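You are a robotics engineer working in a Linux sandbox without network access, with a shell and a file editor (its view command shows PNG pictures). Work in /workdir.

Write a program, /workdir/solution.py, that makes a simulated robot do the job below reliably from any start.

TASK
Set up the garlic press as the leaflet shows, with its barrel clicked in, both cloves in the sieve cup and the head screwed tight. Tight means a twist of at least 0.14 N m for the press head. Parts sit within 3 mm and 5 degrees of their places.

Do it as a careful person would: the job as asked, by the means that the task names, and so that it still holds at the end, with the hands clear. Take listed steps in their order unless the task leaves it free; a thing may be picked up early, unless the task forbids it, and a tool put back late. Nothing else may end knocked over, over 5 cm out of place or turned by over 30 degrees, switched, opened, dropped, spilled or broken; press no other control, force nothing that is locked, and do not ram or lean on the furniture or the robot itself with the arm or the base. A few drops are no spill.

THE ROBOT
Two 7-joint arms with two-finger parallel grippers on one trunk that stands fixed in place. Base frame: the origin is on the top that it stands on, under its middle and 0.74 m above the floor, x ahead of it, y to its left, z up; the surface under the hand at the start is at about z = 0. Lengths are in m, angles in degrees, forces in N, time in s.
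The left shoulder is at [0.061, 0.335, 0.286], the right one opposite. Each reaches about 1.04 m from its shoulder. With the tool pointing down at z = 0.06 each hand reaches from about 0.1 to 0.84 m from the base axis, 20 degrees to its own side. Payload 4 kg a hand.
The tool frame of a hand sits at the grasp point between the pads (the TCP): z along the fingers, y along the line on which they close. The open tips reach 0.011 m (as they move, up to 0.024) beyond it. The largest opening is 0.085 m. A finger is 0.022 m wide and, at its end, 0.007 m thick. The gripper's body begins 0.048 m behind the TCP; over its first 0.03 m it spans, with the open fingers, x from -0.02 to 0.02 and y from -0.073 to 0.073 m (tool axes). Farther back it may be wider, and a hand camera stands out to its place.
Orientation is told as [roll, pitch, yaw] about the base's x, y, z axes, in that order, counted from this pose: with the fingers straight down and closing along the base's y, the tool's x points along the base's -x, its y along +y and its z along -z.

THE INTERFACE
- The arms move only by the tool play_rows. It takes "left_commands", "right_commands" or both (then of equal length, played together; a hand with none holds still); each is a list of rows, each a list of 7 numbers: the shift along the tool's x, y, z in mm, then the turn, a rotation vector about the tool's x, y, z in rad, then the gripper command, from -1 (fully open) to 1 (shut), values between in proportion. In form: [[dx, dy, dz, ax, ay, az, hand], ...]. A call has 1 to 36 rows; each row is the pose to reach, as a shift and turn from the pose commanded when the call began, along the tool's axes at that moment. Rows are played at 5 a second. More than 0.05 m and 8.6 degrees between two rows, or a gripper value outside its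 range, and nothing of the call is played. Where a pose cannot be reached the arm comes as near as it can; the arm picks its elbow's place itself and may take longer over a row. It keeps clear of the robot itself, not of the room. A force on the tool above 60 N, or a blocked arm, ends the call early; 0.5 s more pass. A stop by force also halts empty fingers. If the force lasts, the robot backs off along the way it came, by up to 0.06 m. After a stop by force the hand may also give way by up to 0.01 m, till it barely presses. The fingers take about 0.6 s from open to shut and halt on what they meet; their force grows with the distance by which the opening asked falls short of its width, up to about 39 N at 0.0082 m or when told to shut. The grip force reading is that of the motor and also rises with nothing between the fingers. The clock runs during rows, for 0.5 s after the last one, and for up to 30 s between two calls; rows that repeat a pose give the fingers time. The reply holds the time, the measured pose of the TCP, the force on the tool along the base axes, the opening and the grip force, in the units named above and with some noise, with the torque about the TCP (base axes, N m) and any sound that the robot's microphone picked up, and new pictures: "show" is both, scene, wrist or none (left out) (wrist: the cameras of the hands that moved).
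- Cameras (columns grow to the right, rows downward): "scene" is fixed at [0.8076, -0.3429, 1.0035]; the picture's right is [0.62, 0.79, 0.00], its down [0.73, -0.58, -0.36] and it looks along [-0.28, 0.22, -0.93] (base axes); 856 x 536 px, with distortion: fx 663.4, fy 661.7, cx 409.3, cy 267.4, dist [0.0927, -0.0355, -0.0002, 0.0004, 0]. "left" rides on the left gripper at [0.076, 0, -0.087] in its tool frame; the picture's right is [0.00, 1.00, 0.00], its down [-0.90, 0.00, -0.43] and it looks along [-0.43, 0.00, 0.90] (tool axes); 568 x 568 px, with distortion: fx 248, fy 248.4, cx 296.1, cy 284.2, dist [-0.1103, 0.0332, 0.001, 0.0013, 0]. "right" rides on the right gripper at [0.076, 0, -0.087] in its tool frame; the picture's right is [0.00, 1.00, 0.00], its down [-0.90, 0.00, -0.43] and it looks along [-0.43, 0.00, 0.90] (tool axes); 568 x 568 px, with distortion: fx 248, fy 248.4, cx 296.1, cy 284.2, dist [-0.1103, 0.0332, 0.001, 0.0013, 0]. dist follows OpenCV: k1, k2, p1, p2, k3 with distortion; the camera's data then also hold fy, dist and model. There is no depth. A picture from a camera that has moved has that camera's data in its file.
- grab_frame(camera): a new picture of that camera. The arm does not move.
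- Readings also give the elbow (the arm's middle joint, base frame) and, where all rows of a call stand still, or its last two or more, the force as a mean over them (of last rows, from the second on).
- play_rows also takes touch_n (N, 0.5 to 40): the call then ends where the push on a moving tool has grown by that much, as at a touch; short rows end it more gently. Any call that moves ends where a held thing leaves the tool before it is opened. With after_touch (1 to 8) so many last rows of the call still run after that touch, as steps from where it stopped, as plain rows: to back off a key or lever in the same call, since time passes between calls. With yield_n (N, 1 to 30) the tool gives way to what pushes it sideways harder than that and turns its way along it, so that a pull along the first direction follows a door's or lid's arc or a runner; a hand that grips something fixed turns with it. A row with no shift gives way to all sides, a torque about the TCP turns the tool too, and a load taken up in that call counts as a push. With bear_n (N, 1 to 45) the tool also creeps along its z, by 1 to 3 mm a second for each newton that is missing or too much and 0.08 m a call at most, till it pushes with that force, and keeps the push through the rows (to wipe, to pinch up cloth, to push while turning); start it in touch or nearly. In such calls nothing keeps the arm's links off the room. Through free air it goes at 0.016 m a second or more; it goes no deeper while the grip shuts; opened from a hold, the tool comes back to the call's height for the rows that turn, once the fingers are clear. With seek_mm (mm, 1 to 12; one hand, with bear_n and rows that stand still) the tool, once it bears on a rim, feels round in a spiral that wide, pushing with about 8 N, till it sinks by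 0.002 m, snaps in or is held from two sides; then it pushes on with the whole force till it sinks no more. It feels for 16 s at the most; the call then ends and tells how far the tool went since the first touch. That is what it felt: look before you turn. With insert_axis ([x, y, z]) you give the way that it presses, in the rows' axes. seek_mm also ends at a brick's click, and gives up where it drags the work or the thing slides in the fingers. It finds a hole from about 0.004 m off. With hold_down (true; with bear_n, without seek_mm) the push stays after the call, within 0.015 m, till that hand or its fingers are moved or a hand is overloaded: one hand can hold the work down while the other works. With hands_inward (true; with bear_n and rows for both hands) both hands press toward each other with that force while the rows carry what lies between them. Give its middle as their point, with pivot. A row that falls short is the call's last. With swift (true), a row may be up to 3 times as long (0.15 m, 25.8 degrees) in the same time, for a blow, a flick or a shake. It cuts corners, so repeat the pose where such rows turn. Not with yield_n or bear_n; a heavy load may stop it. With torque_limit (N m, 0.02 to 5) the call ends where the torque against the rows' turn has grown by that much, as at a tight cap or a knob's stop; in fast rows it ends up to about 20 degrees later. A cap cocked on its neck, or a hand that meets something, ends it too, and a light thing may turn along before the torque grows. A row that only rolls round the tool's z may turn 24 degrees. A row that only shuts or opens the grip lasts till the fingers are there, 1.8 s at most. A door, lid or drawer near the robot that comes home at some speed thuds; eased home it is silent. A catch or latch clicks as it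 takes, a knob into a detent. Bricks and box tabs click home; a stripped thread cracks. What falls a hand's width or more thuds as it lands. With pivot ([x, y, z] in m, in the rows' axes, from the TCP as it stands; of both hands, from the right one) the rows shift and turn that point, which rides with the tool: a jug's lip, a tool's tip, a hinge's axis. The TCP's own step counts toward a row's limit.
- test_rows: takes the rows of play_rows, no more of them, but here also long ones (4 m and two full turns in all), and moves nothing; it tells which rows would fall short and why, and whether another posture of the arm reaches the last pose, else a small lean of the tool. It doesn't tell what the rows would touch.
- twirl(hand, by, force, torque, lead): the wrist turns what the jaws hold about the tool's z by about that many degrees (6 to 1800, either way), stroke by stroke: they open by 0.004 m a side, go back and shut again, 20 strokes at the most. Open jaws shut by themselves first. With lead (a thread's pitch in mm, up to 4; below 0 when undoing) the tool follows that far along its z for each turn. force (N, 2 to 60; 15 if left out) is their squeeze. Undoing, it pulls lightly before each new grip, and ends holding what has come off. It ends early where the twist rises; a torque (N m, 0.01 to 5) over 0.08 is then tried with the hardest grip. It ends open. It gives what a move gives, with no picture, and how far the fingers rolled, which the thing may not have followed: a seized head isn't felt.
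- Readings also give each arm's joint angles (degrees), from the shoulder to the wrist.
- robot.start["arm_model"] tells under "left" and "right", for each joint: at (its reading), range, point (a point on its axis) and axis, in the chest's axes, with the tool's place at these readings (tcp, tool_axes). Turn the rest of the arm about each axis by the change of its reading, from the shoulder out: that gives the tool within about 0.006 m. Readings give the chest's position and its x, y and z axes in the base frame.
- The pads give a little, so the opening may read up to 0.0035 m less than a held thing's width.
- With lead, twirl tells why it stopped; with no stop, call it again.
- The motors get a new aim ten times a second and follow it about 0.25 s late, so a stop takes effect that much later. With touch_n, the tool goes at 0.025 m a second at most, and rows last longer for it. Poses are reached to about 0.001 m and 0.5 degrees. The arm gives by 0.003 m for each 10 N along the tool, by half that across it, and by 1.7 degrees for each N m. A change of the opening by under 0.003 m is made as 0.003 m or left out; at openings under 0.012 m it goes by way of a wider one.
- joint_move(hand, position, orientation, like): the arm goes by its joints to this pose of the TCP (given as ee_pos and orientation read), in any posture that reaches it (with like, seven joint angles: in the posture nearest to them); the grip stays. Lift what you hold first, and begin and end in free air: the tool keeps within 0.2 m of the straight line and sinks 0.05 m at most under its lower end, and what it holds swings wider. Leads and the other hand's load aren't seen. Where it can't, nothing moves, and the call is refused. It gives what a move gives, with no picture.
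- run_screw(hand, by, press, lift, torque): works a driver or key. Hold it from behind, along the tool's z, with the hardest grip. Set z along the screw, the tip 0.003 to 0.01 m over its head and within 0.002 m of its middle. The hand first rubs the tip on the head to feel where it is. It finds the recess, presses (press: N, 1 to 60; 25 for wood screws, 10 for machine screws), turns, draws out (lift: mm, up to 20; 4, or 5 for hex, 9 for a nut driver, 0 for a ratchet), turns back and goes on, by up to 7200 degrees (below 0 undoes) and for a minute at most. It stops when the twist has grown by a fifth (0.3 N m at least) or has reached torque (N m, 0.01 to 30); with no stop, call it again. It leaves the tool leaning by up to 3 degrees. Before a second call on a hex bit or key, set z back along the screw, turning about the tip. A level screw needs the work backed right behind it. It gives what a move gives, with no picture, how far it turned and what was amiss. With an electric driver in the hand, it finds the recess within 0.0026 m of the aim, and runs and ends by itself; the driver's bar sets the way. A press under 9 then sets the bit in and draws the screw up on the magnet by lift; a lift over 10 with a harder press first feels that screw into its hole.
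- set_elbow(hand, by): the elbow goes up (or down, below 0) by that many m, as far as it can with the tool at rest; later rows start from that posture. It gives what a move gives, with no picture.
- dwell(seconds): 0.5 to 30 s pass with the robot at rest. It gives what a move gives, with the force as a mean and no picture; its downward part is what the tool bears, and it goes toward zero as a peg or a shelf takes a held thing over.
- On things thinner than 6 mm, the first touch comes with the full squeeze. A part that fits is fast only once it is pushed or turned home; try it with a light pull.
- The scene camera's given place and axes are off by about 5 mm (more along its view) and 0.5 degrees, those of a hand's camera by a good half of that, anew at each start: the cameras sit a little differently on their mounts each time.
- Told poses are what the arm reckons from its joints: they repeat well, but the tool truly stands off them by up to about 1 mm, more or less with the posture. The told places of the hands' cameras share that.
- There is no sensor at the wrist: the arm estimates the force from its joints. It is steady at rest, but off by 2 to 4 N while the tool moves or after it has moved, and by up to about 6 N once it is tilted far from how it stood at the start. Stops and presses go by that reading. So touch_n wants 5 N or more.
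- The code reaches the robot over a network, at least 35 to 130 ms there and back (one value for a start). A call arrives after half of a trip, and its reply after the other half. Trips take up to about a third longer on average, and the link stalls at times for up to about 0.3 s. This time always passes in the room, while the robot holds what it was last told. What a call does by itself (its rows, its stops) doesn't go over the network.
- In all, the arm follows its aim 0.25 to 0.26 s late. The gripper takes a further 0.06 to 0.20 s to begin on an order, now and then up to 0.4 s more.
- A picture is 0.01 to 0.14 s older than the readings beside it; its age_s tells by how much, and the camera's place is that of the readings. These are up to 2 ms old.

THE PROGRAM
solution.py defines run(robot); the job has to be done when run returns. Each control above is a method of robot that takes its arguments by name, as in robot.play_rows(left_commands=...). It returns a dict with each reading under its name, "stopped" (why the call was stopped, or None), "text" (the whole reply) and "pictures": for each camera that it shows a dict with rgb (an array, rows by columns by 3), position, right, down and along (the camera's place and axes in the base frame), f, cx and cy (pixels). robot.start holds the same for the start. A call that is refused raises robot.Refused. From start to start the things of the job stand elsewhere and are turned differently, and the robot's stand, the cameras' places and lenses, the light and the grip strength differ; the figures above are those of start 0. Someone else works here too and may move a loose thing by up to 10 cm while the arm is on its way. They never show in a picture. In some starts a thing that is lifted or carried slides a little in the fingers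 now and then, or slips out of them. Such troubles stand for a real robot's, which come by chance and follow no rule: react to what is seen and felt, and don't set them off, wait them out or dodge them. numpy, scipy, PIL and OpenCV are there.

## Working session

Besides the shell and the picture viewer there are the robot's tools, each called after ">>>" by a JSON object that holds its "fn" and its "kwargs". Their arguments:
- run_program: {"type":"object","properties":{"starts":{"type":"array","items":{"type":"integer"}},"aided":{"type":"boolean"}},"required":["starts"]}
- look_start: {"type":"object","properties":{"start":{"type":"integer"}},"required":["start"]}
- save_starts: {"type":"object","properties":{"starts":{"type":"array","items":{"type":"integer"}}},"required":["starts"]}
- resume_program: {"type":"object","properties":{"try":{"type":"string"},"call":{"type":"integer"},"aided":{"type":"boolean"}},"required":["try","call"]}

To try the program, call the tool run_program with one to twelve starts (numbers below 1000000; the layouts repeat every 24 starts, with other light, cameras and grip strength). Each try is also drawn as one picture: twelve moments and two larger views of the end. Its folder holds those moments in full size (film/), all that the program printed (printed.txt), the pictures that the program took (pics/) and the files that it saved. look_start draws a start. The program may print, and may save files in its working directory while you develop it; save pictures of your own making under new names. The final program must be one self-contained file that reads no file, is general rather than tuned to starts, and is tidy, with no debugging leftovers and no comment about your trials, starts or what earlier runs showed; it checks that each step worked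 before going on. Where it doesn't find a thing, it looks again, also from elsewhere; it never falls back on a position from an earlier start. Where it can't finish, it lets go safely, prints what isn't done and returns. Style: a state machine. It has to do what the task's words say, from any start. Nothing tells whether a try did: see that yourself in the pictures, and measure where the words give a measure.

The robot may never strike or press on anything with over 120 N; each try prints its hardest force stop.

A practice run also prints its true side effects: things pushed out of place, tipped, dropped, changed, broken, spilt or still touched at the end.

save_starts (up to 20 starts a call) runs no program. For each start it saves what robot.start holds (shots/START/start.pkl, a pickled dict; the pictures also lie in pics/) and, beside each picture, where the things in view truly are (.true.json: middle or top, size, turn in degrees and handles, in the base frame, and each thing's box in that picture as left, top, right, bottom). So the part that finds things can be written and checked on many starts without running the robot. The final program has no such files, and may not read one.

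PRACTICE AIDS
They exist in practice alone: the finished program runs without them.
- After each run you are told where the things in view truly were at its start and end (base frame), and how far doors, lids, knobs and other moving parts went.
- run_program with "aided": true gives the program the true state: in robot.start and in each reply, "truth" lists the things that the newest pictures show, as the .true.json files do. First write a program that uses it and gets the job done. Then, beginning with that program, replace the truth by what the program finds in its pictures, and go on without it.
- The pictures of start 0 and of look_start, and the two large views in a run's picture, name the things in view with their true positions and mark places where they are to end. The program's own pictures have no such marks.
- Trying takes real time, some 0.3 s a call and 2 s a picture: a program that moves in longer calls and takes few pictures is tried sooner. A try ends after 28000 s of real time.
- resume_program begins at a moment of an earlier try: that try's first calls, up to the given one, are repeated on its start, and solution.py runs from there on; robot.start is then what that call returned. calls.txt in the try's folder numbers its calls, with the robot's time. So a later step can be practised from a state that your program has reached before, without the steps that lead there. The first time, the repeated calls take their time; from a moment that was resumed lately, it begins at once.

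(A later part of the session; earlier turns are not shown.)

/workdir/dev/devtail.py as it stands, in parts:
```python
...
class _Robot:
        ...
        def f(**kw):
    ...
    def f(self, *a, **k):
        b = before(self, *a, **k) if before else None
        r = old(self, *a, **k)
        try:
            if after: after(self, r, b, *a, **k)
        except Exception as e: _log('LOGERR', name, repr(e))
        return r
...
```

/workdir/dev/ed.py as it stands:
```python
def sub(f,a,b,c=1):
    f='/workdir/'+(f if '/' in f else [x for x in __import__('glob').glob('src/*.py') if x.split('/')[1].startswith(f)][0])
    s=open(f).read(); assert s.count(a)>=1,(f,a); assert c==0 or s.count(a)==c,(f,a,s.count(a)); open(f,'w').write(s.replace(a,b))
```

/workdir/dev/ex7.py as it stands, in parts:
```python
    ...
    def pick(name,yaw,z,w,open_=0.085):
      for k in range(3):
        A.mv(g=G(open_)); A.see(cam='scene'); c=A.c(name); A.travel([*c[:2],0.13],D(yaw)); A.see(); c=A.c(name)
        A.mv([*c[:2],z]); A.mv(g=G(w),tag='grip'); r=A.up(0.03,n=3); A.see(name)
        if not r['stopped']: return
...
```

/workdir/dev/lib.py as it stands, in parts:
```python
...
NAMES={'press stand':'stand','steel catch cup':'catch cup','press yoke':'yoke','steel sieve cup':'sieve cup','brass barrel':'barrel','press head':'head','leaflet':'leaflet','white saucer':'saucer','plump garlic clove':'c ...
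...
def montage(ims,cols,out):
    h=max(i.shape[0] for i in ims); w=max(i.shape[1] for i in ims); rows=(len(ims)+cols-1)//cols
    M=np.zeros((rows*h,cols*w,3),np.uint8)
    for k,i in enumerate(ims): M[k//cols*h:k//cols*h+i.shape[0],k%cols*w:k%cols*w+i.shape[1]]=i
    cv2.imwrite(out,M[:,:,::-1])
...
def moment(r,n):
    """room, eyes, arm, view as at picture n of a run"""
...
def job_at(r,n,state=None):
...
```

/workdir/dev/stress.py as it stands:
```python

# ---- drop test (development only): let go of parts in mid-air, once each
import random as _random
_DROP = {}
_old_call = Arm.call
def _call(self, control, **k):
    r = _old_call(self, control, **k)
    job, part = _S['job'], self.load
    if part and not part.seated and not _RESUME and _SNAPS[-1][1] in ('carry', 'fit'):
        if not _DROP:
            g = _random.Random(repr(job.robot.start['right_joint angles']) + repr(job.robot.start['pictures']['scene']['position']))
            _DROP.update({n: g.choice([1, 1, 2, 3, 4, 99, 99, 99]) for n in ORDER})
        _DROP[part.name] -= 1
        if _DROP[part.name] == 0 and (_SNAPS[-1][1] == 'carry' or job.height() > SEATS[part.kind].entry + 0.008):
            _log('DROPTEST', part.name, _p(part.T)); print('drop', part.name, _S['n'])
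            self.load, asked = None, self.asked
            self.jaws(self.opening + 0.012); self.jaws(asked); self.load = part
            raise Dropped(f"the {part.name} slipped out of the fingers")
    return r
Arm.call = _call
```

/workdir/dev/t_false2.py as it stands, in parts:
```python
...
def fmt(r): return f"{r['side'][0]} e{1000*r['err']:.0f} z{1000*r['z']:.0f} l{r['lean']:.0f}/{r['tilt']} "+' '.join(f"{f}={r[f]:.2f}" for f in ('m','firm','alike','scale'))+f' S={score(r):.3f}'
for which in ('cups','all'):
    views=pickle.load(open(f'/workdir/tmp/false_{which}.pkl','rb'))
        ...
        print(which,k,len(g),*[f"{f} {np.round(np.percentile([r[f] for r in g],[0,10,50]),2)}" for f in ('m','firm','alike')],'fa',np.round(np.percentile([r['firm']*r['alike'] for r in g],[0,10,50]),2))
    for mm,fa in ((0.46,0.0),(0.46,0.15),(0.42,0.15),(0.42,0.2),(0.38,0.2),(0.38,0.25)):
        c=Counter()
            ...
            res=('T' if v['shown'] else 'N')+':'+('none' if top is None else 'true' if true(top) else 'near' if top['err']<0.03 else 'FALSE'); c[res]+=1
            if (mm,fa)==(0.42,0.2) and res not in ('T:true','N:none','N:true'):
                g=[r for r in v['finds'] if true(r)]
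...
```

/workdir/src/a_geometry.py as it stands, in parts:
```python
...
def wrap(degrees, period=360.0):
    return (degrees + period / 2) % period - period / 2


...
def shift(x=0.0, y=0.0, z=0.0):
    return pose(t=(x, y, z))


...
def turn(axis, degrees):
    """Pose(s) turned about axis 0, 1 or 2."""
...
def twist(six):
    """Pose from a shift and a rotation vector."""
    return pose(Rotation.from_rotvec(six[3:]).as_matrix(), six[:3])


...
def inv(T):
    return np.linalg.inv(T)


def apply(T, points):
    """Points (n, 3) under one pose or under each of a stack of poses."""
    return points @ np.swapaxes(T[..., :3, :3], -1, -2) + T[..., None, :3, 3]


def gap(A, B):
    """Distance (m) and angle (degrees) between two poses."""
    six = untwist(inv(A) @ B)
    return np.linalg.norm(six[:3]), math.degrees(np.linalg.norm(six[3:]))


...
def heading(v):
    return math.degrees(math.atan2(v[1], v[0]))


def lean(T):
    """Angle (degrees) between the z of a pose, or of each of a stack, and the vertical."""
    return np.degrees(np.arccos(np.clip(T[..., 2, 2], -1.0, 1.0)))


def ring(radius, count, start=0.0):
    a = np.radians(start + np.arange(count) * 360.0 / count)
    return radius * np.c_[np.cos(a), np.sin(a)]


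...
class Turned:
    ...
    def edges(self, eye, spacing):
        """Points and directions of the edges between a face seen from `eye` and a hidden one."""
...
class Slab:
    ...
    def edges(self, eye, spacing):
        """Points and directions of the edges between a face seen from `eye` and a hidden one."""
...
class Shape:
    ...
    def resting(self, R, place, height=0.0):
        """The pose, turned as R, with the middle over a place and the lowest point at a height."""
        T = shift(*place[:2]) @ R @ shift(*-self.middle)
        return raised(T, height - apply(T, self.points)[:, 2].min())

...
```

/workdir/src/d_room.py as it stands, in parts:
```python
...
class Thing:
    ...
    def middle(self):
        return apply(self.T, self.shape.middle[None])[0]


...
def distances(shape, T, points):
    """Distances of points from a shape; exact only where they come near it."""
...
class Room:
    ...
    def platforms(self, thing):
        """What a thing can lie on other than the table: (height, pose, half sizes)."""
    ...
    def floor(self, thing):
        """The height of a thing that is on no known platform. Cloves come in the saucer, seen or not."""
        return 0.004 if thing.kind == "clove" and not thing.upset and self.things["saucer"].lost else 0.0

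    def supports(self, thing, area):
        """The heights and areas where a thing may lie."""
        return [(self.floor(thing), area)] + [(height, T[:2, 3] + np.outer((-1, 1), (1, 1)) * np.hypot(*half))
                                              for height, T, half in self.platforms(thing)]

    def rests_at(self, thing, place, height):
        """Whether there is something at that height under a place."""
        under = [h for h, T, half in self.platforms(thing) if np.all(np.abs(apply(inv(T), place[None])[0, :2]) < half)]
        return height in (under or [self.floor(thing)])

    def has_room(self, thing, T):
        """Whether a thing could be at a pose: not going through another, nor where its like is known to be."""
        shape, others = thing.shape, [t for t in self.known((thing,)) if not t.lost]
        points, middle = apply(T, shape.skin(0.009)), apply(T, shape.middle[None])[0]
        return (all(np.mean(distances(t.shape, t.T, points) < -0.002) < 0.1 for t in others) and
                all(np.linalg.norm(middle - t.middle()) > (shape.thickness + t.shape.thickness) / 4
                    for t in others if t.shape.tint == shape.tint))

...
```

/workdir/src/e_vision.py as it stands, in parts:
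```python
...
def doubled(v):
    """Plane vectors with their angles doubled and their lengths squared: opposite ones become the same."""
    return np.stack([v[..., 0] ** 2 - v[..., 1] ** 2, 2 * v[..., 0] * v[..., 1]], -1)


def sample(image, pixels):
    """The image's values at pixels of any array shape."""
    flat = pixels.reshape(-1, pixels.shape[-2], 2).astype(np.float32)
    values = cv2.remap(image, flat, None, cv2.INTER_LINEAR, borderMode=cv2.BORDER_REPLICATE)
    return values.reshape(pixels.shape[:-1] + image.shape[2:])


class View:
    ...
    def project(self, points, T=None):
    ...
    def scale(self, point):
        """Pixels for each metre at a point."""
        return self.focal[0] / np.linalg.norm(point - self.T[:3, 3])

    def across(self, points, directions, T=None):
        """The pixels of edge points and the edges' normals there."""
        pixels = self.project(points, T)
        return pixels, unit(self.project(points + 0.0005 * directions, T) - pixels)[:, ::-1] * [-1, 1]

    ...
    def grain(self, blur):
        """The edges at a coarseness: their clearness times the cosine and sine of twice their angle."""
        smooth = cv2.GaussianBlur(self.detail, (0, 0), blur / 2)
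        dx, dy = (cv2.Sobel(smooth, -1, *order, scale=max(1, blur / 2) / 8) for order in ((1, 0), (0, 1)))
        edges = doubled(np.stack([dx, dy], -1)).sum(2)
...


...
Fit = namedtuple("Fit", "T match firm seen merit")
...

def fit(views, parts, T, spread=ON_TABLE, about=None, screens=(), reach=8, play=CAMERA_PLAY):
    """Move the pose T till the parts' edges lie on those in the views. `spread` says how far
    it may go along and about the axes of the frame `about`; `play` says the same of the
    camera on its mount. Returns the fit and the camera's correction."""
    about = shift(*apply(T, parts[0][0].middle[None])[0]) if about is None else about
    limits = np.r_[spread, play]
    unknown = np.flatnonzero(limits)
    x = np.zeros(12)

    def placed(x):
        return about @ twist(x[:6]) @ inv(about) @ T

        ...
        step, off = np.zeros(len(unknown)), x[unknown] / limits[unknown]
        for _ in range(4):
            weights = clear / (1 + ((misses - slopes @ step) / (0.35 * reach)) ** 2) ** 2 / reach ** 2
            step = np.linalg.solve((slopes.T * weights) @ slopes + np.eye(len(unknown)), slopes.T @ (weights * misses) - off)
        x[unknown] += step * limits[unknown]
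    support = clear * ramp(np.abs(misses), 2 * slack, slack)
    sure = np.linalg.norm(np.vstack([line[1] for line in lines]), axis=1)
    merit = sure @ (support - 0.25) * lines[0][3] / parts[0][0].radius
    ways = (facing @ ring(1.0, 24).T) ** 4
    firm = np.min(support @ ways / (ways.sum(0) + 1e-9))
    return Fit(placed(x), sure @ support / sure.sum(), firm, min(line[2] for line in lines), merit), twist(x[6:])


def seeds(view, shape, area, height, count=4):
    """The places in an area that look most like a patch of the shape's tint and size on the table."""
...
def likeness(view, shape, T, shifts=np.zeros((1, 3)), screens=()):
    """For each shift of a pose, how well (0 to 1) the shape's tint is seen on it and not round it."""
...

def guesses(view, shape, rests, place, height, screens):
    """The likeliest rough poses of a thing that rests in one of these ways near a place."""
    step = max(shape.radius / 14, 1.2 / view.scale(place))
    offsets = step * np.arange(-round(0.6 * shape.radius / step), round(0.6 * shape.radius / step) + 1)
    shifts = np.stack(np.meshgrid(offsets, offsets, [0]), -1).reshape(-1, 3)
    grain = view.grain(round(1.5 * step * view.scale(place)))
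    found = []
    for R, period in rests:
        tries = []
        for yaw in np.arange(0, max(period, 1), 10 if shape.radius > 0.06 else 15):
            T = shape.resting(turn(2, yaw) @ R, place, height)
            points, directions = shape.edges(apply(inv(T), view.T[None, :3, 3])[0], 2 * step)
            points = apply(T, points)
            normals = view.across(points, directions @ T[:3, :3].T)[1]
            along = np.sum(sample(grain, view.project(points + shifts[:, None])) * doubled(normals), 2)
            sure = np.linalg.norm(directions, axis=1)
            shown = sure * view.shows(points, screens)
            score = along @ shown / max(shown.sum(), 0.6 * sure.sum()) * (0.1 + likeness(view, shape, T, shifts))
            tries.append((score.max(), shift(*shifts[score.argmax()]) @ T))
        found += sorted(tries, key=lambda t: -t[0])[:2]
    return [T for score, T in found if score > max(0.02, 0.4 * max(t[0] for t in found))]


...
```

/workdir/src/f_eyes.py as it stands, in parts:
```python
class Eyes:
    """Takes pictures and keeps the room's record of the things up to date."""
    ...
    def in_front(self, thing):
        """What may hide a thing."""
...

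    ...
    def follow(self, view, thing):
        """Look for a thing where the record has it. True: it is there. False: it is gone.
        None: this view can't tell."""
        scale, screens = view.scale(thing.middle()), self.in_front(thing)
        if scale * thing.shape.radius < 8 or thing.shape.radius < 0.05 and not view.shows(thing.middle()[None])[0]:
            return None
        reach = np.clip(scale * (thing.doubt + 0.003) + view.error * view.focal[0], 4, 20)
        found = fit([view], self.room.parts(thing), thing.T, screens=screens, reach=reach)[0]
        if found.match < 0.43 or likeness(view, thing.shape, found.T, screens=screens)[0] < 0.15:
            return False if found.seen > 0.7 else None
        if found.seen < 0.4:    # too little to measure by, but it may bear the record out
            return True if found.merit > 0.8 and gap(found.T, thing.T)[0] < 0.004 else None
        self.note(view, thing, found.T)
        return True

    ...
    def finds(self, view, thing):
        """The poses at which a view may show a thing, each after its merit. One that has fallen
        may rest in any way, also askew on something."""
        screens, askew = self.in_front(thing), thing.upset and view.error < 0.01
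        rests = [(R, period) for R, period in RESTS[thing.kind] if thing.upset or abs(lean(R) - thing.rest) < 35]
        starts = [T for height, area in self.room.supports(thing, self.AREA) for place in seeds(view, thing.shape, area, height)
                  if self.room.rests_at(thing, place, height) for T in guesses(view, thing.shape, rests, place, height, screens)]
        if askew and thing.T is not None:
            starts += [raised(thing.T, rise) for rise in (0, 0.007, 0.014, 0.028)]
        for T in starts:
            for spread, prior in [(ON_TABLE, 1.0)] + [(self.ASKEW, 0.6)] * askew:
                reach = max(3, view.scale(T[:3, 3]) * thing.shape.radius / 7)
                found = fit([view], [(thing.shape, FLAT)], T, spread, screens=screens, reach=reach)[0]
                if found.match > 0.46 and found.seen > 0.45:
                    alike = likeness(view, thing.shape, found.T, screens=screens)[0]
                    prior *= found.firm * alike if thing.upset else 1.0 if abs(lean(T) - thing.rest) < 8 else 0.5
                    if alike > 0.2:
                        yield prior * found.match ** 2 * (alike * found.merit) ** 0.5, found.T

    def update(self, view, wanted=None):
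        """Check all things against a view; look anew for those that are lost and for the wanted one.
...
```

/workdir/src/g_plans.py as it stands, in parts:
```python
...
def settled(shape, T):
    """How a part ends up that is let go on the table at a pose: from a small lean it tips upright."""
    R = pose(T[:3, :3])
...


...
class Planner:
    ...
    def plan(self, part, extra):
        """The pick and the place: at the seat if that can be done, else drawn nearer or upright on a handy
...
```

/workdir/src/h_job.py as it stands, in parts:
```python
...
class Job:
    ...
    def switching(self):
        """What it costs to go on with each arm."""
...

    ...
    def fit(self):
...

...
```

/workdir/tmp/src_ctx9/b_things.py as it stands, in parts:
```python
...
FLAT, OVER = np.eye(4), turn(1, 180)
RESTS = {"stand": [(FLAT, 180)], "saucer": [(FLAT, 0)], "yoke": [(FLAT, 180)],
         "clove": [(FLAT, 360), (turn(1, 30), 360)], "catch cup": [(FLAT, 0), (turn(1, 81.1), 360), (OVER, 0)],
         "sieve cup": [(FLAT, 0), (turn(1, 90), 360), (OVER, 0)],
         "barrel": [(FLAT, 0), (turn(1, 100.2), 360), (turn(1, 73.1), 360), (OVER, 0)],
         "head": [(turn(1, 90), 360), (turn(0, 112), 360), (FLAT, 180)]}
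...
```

View /workdir/tmp/m.png

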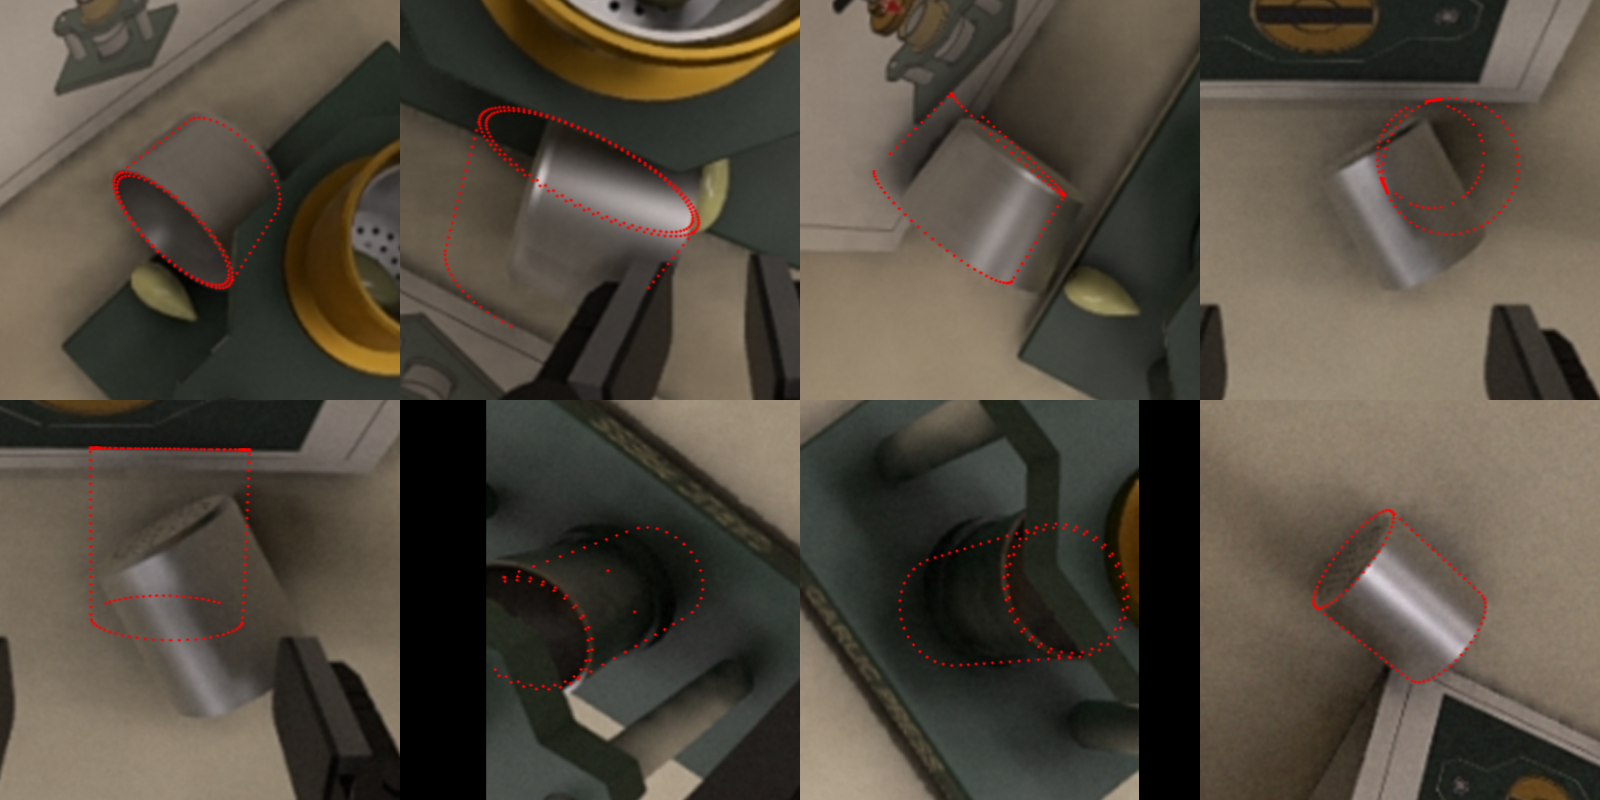

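```bash
cd /workdir && cat > tmp/e3.py <<'E'
from ed import sub
sub('d','''        """Whether there is something at that height under a place."""
        under = [h for h, T, half in self.platforms(thing) if np.all(np.abs(apply(inv(T), place[None])[0, :2]) < half)]
        return height in (under or [self.floor(thing)])
''','''        """Whether there may be something at that height under a place."""
        inside = {h: np.min(half - np.abs(apply(inv(T), place[None])[0, :2])) for h, T, half in self.platforms(thing)}
        margin = 0.5 * thing.shape.radius * thing.upset
        return inside[height] > -margin if height in inside else max(inside.values(), default=-1) < margin
''')
sub('d','''        return (all(np.mean(distances(t.shape, t.T, points) < -0.002) < 0.1 for t in others) and
                all(np.linalg.norm(middle - t.middle()) > (shape.thickness + t.shape.thickness) / 4
''','''        share = 0.5 if shape.tint == "steel" else 0.25
        return (all(np.mean(distances(t.shape, t.T, points) < -0.002) < 0.1 for t in others) and
                all(np.linalg.norm(middle - t.middle()) > share * (shape.thickness + t.shape.thickness)
''')
sub('e','''def guesses(view, shape, rests, place, height, screens):
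    """The likeliest rough poses of a thing that rests in one of these ways near a place."""
    step = max(shape.radius / 14, 1.2 / view.scale(place))
    offsets = step * np.arange(-round(0.6 * shape.radius / step), round(0.6 * shape.radius / step) + 1)
''','''def guesses(view, shape, rests, place, within, height, screens):
    """The likeliest rough poses of a thing that rests in one of these ways within some distance of a place."""
    step = max(shape.radius / 14, 1.2 / view.scale(place))
    offsets = step * np.arange(-round(within / step), round(within / step) + 1)
''')
sub('f','''        starts = [T for height, area in self.room.supports(thing, self.AREA) for place in seeds(view, thing.shape, area, height)
                  if self.room.rests_at(thing, place, height) for T in guesses(view, thing.shape, rests, place, height, screens)]
''','''        within = thing.shape.radius * (0.9 if thing.upset else 0.6)
        starts = [T for height, area in self.room.supports(thing, self.AREA)
                  for place in seeds(view, thing.shape, area, height) if self.room.rests_at(thing, place, height)
                  for T in guesses(view, thing.shape, rests, place, within, height, screens)]
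''')
sub('f','''                if found.match > 0.46 and found.seen > 0.45:
                    alike = likeness(view, thing.shape, found.T, screens=screens)[0]
                    prior *= found.firm * alike if thing.upset else 1.0 if abs(lean(T) - thing.rest) < 8 else 0.5
                    if alike > 0.2:
''','''                if found.match > (0.38 if thing.upset else 0.46) and found.seen > 0.45:
                    alike = likeness(view, thing.shape, found.T, screens=screens)[0]
                    prior *= found.firm * alike if thing.upset else 1.0 if abs(lean(T) - thing.rest) < 8 else 0.5
                    if alike * (found.firm if thing.upset else 1.0) > 0.21:
''')
sub('f','if found.match < 0.43 or likeness(','if found.match < 0.43 and found.firm < 0.3 or likeness(')
sub('dev/t_false2.py',"((0.46,0.0),(0.46,0.15),(0.42,0.15),(0.42,0.2),(0.38,0.2),(0.38,0.25))","((0.38,0.21),)")
sub('dev/t_false2.py',"(mm,fa)==(0.42,0.2)","True")
sub('dev/t_false2.py',"for which in ('cups','all')","for which in sys.argv[1:]")
E
dev/py tmp/e3.py; export OMP_NUM_THREADS=1 OPENBLAS_NUM_THREADS=1; time timeout 570 dev/py dev/t_false.py cups && dev/py dev/t_false2.py cups | cut -c1-200
```

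```text
113 112
cups e cup 45 m [0.38 0.48 0.67] firm [0.31 0.4  0.53] alike [0.52 0.58 0.77] fa [0.21 0.27 0.37]
cups h cup 20 m [0.67 0.68 0.74] firm [0.29 0.51 0.66] alike [0.55 0.67 0.81] fa [0.26 0.37 0.52]
     T:none 37_21 301 catch  | best true: -
     T:none 37_21 307 catch  | best true: -
     T:none 37_21 311 catch  | best true: -
     T:none 38_22 195 sieve  | best true: -
     N:FALSE 38_22 210 sieve r e694 z20 l91/90 m=0.47 firm=0.33 alike=0.67 scale=0.95 S=0.028 | best true: -
     N:FALSE 38_22 254 sieve r e747 z20 l90/90 m=0.50 firm=0.43 alike=0.50 scale=1.20 S=0.055 | best true: -
     N:FALSE 38_22 273 sieve r e580 z20 l90/90 m=0.55 firm=0.28 alike=0.83 scale=0.95 S=0.081 | best true: -
     T:none 38_33 141 sieve  | best true: -
     T:none 38_33 143 sieve  | best true: -
     T:none 38_33 145 sieve  | best true: -
cups 0.38 0.21 {'N:FALSE': 3, 'N:none': 37, 'N:true': 1, 'T:none': 7, 'T:true': 64}
real	7m22.237s
user	14m19.932s
sys	0m2.717s
```

```bash
cd /workdir && cat > tmp/t.py <<'E'
from lib import *
ims=[]
for run,n,name in (('38_33',141,'sieve cup'),('38_33',145,'sieve cup'),('37_21',307,'catch cup'),('38_22',195,'sieve cup')):
    room,eyes,arm,v=moment(run,n); th=room.things[name]; th.upset=th.lost=True
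    t=[t for t in v.truth if NAMES.get(t['name'])==name][0]; lf=[t for t in v.truth if t['name']=='leaflet']
    print(n,np.round(1000*np.array(t['centre'])),'seeds',np.round(1000*seeds(v,th.shape,Eyes.AREA,0.0,6))[:,:2].tolist(),'leaflet',np.round(1000*room.things['leaflet'].middle()),round(room.things['leaflet'].doubt,3),lf and lf[0]['centre'])
    fr=cv2.resize(v.free.astype(np.uint8),tuple(v.size),interpolation=0)
    im=np.dstack([v.tints['steel']*255,v.tints['steel']*255,v.table*120])*(0.3+0.7*fr[...,None])
    ims+=[cv2.resize(v.rgb.astype(np.uint8),(400,400)),cv2.resize(im.astype(np.uint8),(400,400))]
montage(ims,4,'/workdir/tmp/m.png')
E
dev/py tmp/t.py
```

```text
141 [452. -55.  20.] seeds [[450.0, -51.0], [272.0, 198.0], [621.0, -126.0], [316.0, 131.0]] leaflet [559. 138. 132.] 0.029 [0.556, 0.125, 0.133]
145 [452. -55.  20.] seeds [[450.0, -55.0], [591.0, -129.0], [324.0, 127.0]] leaflet [559. 138. 132.] 0.029 [0.556, 0.125, 0.133]
307 [477.  68.  24.] seeds [[321.0, -120.0], [274.0, -109.0], [478.0, 61.0], [529.0, -73.0], [-17.0, -227.0], [-25.0, 131.0]] leaflet [634. 211. 132.] 0.029 [0.629, 0.202, 0.133]
195 [467.   5.  20.] seeds [[257.0, 131.0], [272.0, 90.0], [391.0, -77.0], [156.0, -25.0], [134.0, 49.0], [272.0, 12.0]] leaflet [565. 175. 132.] 0.029 [0.567, 0.181, 0.133]
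```

View /workdir/tmp/m.png

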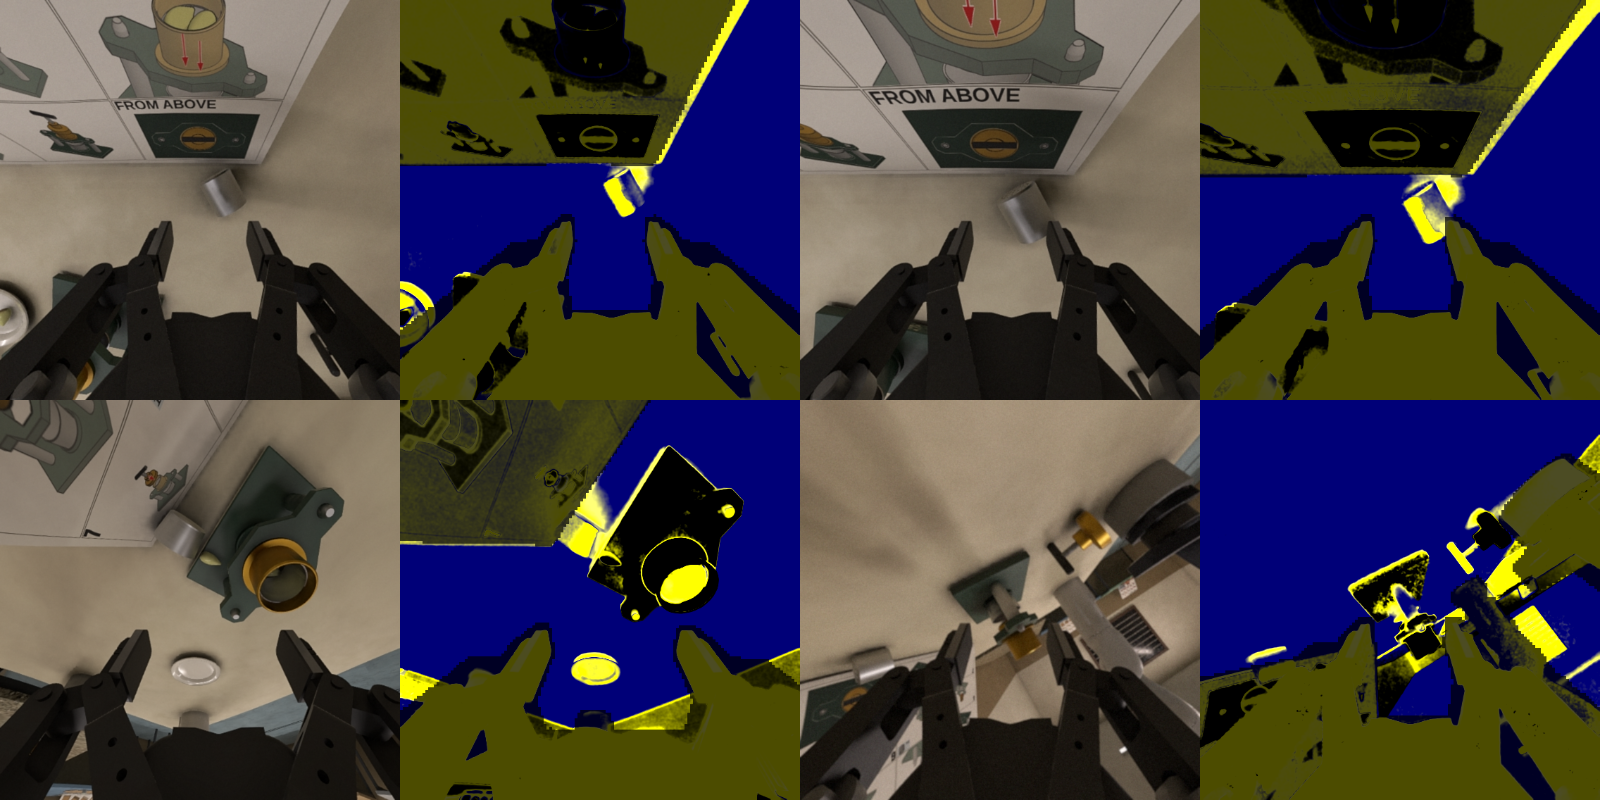

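```bash
cd /workdir && cat > tmp/t.py <<'E'
from lib import *
import lib
for run,n,name in (('38_33',141,'sieve cup'),('38_33',143,'sieve cup'),('38_33',145,'sieve cup'),('37_22',158,'sieve cup'),('37_21',307,'catch cup')):
    room,eyes,arm,v=moment(run,n); th=room.things[name]; th.upset=th.lost=True
    t=[t for t in v.truth if NAMES.get(t['name'])==name][0]; c=np.array(t['centre']); sh=th.shape; sc=eyes.in_front(th)
    out=[]
    for yaw in (90,270):
        T=sh.resting(turn(2,t['yaw']+yaw)@RESTS[name][1][0],c); f=fit([v],[(sh,FLAT)],T,screens=sc,reach=v.scale(c)*sh.radius/7)[0]
        out.append(f"m{f.match:.2f} f{f.firm:.2f} s{f.seen:.2f} a{likeness(v,sh,f.T,screens=sc)[0]:.2f} d{1000*gap(f.T,T)[0]:.0f}/{gap(f.T,T)[1]:.0f}")
    print(run,n,'true yaw',t['yaw']+90,out)
E
dev/py tmp/t.py
```

```text
38_33 141 true yaw 39.0 ['m0.43 f0.41 s1.00 a0.61 d0/0', 'm0.49 f0.47 s1.00 a0.62 d0/0']
38_33 143 true yaw 39.0 ['m0.49 f0.41 s0.90 a0.53 d0/0', 'm0.49 f0.45 s0.88 a0.46 d1/0']
38_33 145 true yaw 39.0 ['m0.53 f0.44 s0.91 a0.54 d0/0', 'm0.51 f0.45 s0.88 a0.49 d0/0']
37_22 158 true yaw 93.0 ['m0.36 f0.30 s0.99 a0.90 d0/0', 'm0.39 f0.30 s0.95 a0.84 d2/3']
37_21 307 true yaw 179.0 ['m0.49 f0.43 s1.00 a0.61 d3/12', 'm0.20 f0.12 s1.00 a0.71 d3/4']
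```

```bash
cd /workdir && cat > tmp/e4.py <<'E'
from ed import sub
sub('e','''    ways = (facing @ ring(1.0, 24).T) ** 4
    firm = np.min(support @ ways / (ways.sum(0) + 1e-9))
    return Fit(placed(x), sure @ support / sure.sum(), firm, min(line[2] for line in lines), merit), twist(x[6:])''',
'''    match, seen = sure @ support / sure.sum(), min(line[2] for line in lines)
    return Fit(placed(x), match, weakest(support, facing), seen, merit), twist(x[6:])''')
sub('e','''def fit(views, parts, T,''','''def weakest(support, normals):
    """The mean support of edges in the direction in which they have least."""
    ways = (normals @ ring(1.0, 24).T) ** 4
    return np.min(support @ ways / (ways.sum(0) + 1e-9), -1)


def fit(views, parts, T,''')
sub('e','''def guesses(view, shape, rests, place, within, height, screens):
    """The likeliest rough poses of a thing that rests in one of these ways within some distance of a place."""
    step = max(shape.radius / 14, 1.2 / view.scale(place))
''','''def guesses(view, shape, rests, place, height, screens, fallen):
    """The likeliest rough poses of a thing that rests in one of these ways near a place. One that
    has fallen may lie against others: it is looked for more widely, and must show edges all round."""
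    step, within = max(shape.radius / 14, 1.2 / view.scale(place)), shape.radius * (0.9 if fallen else 0.6)
''')
sub('e','''            score = along @ shown / max(shown.sum(), 0.6 * sure.sum()) * (0.1 + likeness(view, shape, T, shifts))
''','''            score = along @ shown / max(shown.sum(), 0.6 * sure.sum())
            if fallen:
                score = 0.3 * score + weakest(along, normals * (shown > 0)[:, None])
            score *= 0.1 + likeness(view, shape, T, shifts)
''')
sub('f','''        within = thing.shape.radius * (0.9 if thing.upset else 0.6)
''','')
sub('f','guesses(view, thing.shape, rests, place, within, height, screens)','guesses(view, thing.shape, rests, place, height, screens, thing.upset)')
E
dev/py tmp/e4.py; export OMP_NUM_THREADS=1 OPENBLAS_NUM_THREADS=1; time timeout 575 dev/py dev/t_false.py cups && dev/py dev/t_false2.py cups | cut -c1-200
```

```text
113 112
cups e cup 45 m [0.38 0.5  0.67] firm [0.31 0.4  0.54] alike [0.52 0.59 0.77] fa [0.21 0.27 0.37]
cups h cup 20 m [0.67 0.69 0.74] firm [0.5  0.52 0.66] alike [0.55 0.67 0.81] fa [0.36 0.38 0.52]
     T:near 37_21 301 catch r e12 z40 l81/88 m=0.41 firm=0.34 alike=0.86 scale=1.67 S=0.041 | best true: -
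     T:near 37_21 307 catch r e9 z24 l79/82 m=0.44 firm=0.38 alike=0.58 scale=1.18 S=0.023 | best true: -
     T:none 37_21 311 catch  | best true: -
     T:none 38_22 195 sieve  | best true: -
     N:FALSE 38_22 210 sieve r e695 z20 l91/90 m=0.47 firm=0.32 alike=0.66 scale=0.95 S=0.028 | best true: -
     N:FALSE 38_22 237 sieve r e619 z20 l90/90 m=0.80 firm=0.65 alike=0.40 scale=0.91 S=0.201 | best true: -
     N:FALSE 38_22 244 sieve r e604 z21 l85/90 m=0.39 firm=0.31 alike=0.75 scale=0.97 S=0.018 | best true: -
     N:FALSE 38_22 254 sieve r e747 z20 l90/90 m=0.49 firm=0.42 alike=0.50 scale=1.20 S=0.052 | best true: -
     T:none 38_33 141 sieve  | best true: -
     T:none 38_33 143 sieve  | best true: -
     T:none 38_33 145 sieve  | best true: -
     T:near 38_33 174 sieve l e8 z20 l90/90 m=0.42 firm=0.39 alike=0.59 scale=1.12 S=0.047 | best true: l e8 z20 l90/90 m=0.43 firm=0.37 alike=0.56 scale=1.12 S=0.038
cups 0.38 0.21 {'N:FALSE': 4, 'N:none': 36, 'N:true': 1, 'T:near': 3, 'T:none': 5, 'T:true': 63}
real	7m40.343s
user	14m48.907s
sys	0m3.393s
```

```bash
cd /workdir && cat > tmp/t.py <<'E'
from lib import *
for run,n,name in (('38_33',141,'sieve cup'),('38_33',145,'sieve cup')):
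    room,eyes,arm,view=moment(run,n); th=room.things[name]; th.upset=th.lost=True
    t=[t for t in view.truth if NAMES.get(t['name'])==name][0]; c=np.array(t['centre']); shape=th.shape; screens=eyes.in_front(th)
    place=seeds(view,shape,Eyes.AREA,0.0)[0]; print(n,place,room.rests_at(th,place,0.0))
    for T in guesses(view,shape,RESTS[name],place,0.0,screens,True):
        f=fit([view],[(shape,FLAT)],T,screens=screens,reach=view.scale(c)*shape.radius/7)[0]
        print('  guess',np.round(1000*(apply(T,shape.middle[None])[0]-c)),round(lean(T)),round(heading(T[:3,2])),'-> m%.2f f%.2f'%(f.match,f.firm),np.round(1000*(apply(f.T,shape.middle[None])[0]-c)),room.has_room(th,f.T))
    step=max(shape.radius/14,1.2/view.scale(place))
    for yaw in (30,39,45,210,219,225):
        T=shape.resting(turn(2,yaw)@RESTS[name][1][0],c); out=[]
        points,directions=shape.edges(apply(inv(T),view.T[None,:3,3])[0],2*step); points=apply(T,points); normals=view.across(points,directions@T[:3,:3].T)[1]
        for blur in (2,round(1.5*step*view.scale(place))):
            along=np.sum(sample(view.grain(blur),view.project(points[None]))*doubled(normals),2)
            out.append('blur%d mean %.2f weakest %.2f'%(blur,along.mean(),weakest(along,normals)[0]))
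        print('  true',yaw,out,'alike %.2f'%likeness(view,shape,T)[0],room.has_room(th,T))
E
dev/py tmp/t.py
```

```text
141 [ 0.45   -0.0514  0.038 ] True
  guess [19. -5.  2.] 0 0 -> m0.22 f0.14 [21. -7.  2.] True
  guess [ 13. -11.   0.] 90 -150 -> m0.31 f0.25 [ 11. -14.   0.] True
  guess [11. -9.  0.] 90 180 -> m0.29 f0.08 [13. -9.  0.] True
  guess [19. -3.  2.] 180 0 -> m0.14 f0.07 [19. -2.  2.] True
  true 30 ['blur2 mean 0.12 weakest 0.08', 'blur4 mean 0.09 weakest 0.03'] alike 0.63 True
  true 39 ['blur2 mean 0.20 weakest 0.16', 'blur4 mean 0.20 weakest 0.15'] alike 0.60 True
  true 45 ['blur2 mean 0.16 weakest 0.14', 'blur4 mean 0.18 weakest 0.15'] alike 0.64 True
  true 210 ['blur2 mean 0.17 weakest 0.12', 'blur4 mean 0.18 weakest 0.12'] alike 0.58 True
  true 219 ['blur2 mean 0.26 weakest 0.22', 'blur4 mean 0.27 weakest 0.22'] alike 0.62 True
  true 225 ['blur2 mean 0.20 weakest 0.19', 'blur4 mean 0.24 weakest 0.21'] alike 0.64 True
145 [ 0.45   -0.0551  0.038 ] True
  guess [19.  4.  2.] 0 0 -> m0.19 f0.12 [19.  5.  2.] True
  guess [ 13. -11.   0.] 90 30 -> m0.29 f0.20 [ 13. -10.   0.] True
  guess [17. -9.  0.] 90 -150 -> m0.16 f0.12 [18. -8.  0.] True
  guess [19.  4.  2.] 180 0 -> m0.25 f0.14 [19.  6.  2.] True
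  true 30 ['blur2 mean 0.11 weakest 0.09', 'blur5 mean 0.08 weakest 0.03'] alike 0.57 True
  true 39 ['blur2 mean 0.24 weakest 0.17', 'blur5 mean 0.24 weakest 0.12'] alike 0.54 True
  true 45 ['blur2 mean 0.12 weakest 0.06', 'blur5 mean 0.19 weakest 0.09'] alike 0.59 True
  true 210 ['blur2 mean 0.13 weakest 0.10', 'blur5 mean 0.10 weakest 0.02'] alike 0.50 True
  true 219 ['blur2 mean 0.23 weakest 0.16', 'blur5 mean 0.22 weakest 0.09'] alike 0.50 True
  true 225 ['blur2 mean 0.12 weakest 0.05', 'blur5 mean 0.18 weakest 0.07'] alike 0.64 True
```

```bash
cd /workdir && cat > tmp/e5.py <<'E'
from ed import sub
sub('e','''    match, seen = sure @ support / sure.sum(), min(line[2] for line in lines)
    return Fit(placed(x), match, weakest(support, facing), seen, merit), twist(x[6:])''',
'''    ways = (facing @ ring(1.0, 24).T) ** 4
    firm = np.min(support @ ways / (ways.sum(0) + 1e-9))
    return Fit(placed(x), sure @ support / sure.sum(), firm, min(line[2] for line in lines), merit), twist(x[6:])''')
sub('e','''def weakest(support, normals):
    """The mean support of edges in the direction in which they have least."""
    ways = (normals @ ring(1.0, 24).T) ** 4
    return np.min(support @ ways / (ways.sum(0) + 1e-9), -1)


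''','')
sub('e','''def guesses(view, shape, rests, place, height, screens, fallen):
    """The likeliest rough poses of a thing that rests in one of these ways near a place. One that
    has fallen may lie against others: it is looked for more widely, and must show edges all round."""
    step, within = max(shape.radius / 14, 1.2 / view.scale(place)), shape.radius * (0.9 if fallen else 0.6)
''','''def guesses(view, shape, rests, place, within, height, screens):
    """The likeliest rough poses of a thing that rests in one of these ways within some distance of a place."""
    step = max(shape.radius / 14, 1.2 / view.scale(place))
''')
sub('e','''            score = along @ shown / max(shown.sum(), 0.6 * sure.sum())
            if fallen:
                score = 0.3 * score + weakest(along, normals * (shown > 0)[:, None])
            score *= 0.1 + likeness(view, shape, T, shifts)
''','''            score = along @ shown / max(shown.sum(), 0.6 * sure.sum()) * (0.1 + likeness(view, shape, T, shifts))
''')
sub('f','''        starts = [T for height, area in''','''        within = thing.shape.radius * (0.9 if thing.upset else 0.6)
        starts = [T for height, area in''')
sub('f','guesses(view, thing.shape, rests, place, height, screens, thing.upset)','guesses(view, thing.shape, rests, place, within, height, screens)')
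E
dev/py tmp/e5.py; export OMP_NUM_THREADS=1 OPENBLAS_NUM_THREADS=1
(dev/py dev/t_search.py $(seq 0 11) > tmp/s1.txt &  dev/py dev/t_search.py $(seq 12 23) > tmp/s2.txt; wait); cat tmp/s1.txt tmp/s2.txt | cut -c1-170
cat > tmp/t.py <<'E'
from lib import *
for run,n in (('38_33',198),('38_33',196),('38_33',208),('38_33',210),('38_33',216),('37_21',189),('38_21',267),('36_13',60),('38_22',117)):
    room,eyes,arm,v=moment(run,n); th=room.things['sieve cup']; t=[t for t in v.truth if NAMES.get(t['name'])=='sieve cup'][0]
    th.upset=True; eyes.update(v,th); print(run,n,'true tilt',t['tilt'],'axis',wrap(t['yaw']+90),'found',th.lost,round(lean(th.T)),round(heading(th.T[:3,2])))
E
dev/py tmp/t.py
```

```text
0 leaf:0.63 stand:0.65 sauce:0.67 catch:0.93 yoke:0.89 barre:0.79 sieve:0.87 head:0.58 first:0.70 secon:0.67 17s
1 leaf:0.85 stand:0.71 sauce:0.91 catch:0.86 yoke:0.88 barre:0.82 sieve:0.82 head:0.60 first:0.72 secon:0.68 10s
2 leaf:0.77 stand:0.77 sauce:0.86 catch:0.85 yoke:0.90 barre:0.83 sieve:0.83 head:- first:0.74 secon:0.57 13s
3 leaf:0.86 stand:0.75 sauce:0.88 catch:0.90 yoke:0.87 barre:0.86 sieve:0.86 head:0.67 first:0.69 secon:0.57 12s
4 leaf:0.71 stand:0.77 sauce:0.79 catch:0.84 yoke:0.84 barre:0.73 sieve:0.73 head:0.64 first:0.74 secon:0.71 15s
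5 leaf:0.80 stand:0.73 sauce:0.83 catch:0.81 yoke:0.87 barre:0.72 sieve:0.88 head:0.60 first:0.69 secon:0.68 13s
6 leaf:0.81 stand:0.85 sauce:0.79 catch:0.93 yoke:0.92 barre:0.82 sieve:0.90 head:0.71 first:0.64 secon:0.59 14s
7 leaf:0.70 stand:0.77 sauce:0.92 catch:0.76 yoke:0.86 barre:0.81 sieve:0.78 head:0.63 first:0.79 secon:0.76 16s
8 leaf:0.79 stand:0.74 sauce:-(m0.97 s0.43 a0.63) catch:0.91 yoke:0.90 barre:0.74 sieve:0.73 head:0.57 first:0.65 secon:- 11s
9 leaf:0.55 stand:0.75 sauce:0.72 catch:0.88 yoke:0.90 barre:0.74 sieve:0.86 head:0.65 first:0.67 secon:0.59 16s
10 leaf:0.86 stand:0.78 sauce:0.86 catch:0.78 yoke:0.90 barre:0.77 sieve:0.92 head:0.61 first:0.77 secon:0.72 15s
11 leaf:0.81 stand:0.80 sauce:0.85 catch:0.88 yoke:0.90 barre:0.72 sieve:0.90 head:0.55 first:0.77 secon:0.64 14s
12 leaf:0.70 stand:0.78 sauce:0.85 catch:0.85 yoke:0.90 barre:0.76 sieve:0.89 head:0.68 first:0.80 secon:0.71 15s
13 leaf:0.71 stand:0.78 sauce:0.77 catch:0.83 yoke:0.89 barre:0.81 sieve:0.76 head:0.61 first:0.77 secon:0.71 15s
14 leaf:0.74 stand:0.76 sauce:0.84 catch:0.92 yoke:0.89 barre:0.76 sieve:0.79 head:0.58 first:0.72 secon:0.69 15s
15 leaf:0.86 stand:0.77 sauce:0.87 catch:0.76 yoke:0.87 barre:0.76 sieve:0.78 head:0.56 first:0.73 secon:0.72 13s
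16 leaf:0.68 stand:0.77 sauce:0.87 catch:- yoke:0.92 barre:0.77 sieve:0.78 head:0.69 first:0.78 secon:0.71 10s
17 leaf:0.92 stand:0.76 sauce:0.95 catch:- yoke:0.86 barre:0.75 sieve:0.80 head:0.52 first:0.71 secon:-(m0.88 s0.38 a0.32) 15s
18 leaf:0.66 stand:0.79 sauce:0.81 catch:0.90 yoke:0.92 barre:0.80 sieve:0.80 head:0.63 first:0.72 secon:0.66 16s
19 leaf:0.74 stand:0.79 sauce:0.87 catch:0.87 yoke:0.90 barre:0.78 sieve:0.84 head:0.66 first:0.79 secon:0.71 12s
20 leaf:0.72 stand:0.83 sauce:- catch:0.89 yoke:0.91 barre:0.75 sieve:0.92 head:0.74 first:- secon:- 10s
21 leaf:0.88 stand:0.81 sauce:0.83 catch:0.92 yoke:0.89 barre:0.75 sieve:0.80 head:0.77 first:0.68 secon:0.67 14s
22 leaf:0.81 stand:0.77 sauce:0.82 catch:0.89 yoke:0.84 barre:0.86 sieve:0.78 head:0.69 first:0.71 secon:0.67 15s
23 leaf:0.67 stand:0.78 sauce:0.72 catch:0.91 yoke:0.87 barre:0.74 sieve:0.86 head:0.64 first:0.69 secon:0.68 15s
38_33 198 true tilt 90 axis -129.0 found False 90 -128
38_33 196 true tilt 90 axis -129.0 found False 87 -129
38_33 208 true tilt 180 axis 173.0 found False 180 0
38_33 210 true tilt 180 axis 173.0 found False 180 0
38_33 216 true tilt 180 axis 173.0 found False 180 0
37_21 189 true tilt 90 axis -113.0 found False 90 -112
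38_21 267 true tilt 90 axis -59.0 found False 90 -59
36_13 60 true tilt 0 axis -123.0 found False 3 -45
38_22 117 true tilt 0 axis 144.0 found False 0 0
```

```bash
cd /workdir && cat > tmp/t.py <<'E'
from lib import *
job=job_at('38_33',210,'plan'); p=job.part; p.T=p.T@shift(z=0.044)@OVER
for i in range(3):
    t=time.time(); pick,place=job.planner.plan(p,job.switching())
    print(pick.arm.side,'grip a',round(180-lean(pick.grip.at)),'tool tilt',round(180-lean(p.T@inv(pick.hold))),'->',place.seats,round(lean(place.target)),np.round(place.target[:3,3]*1000),f'{time.time()-t:.0f}s')
    p.T=settled(p.shape,place.target)
    if place.seats: break
E
dev/py tmp/t.py; python dev/build.py stress
```

```text
right grip a 120 tool tilt 60 -> False 90 [340. -58.  20.] 3s
right grip a 45 tool tilt 45 -> True 0 [226.  89.  88.] 0s
2176 lines
```

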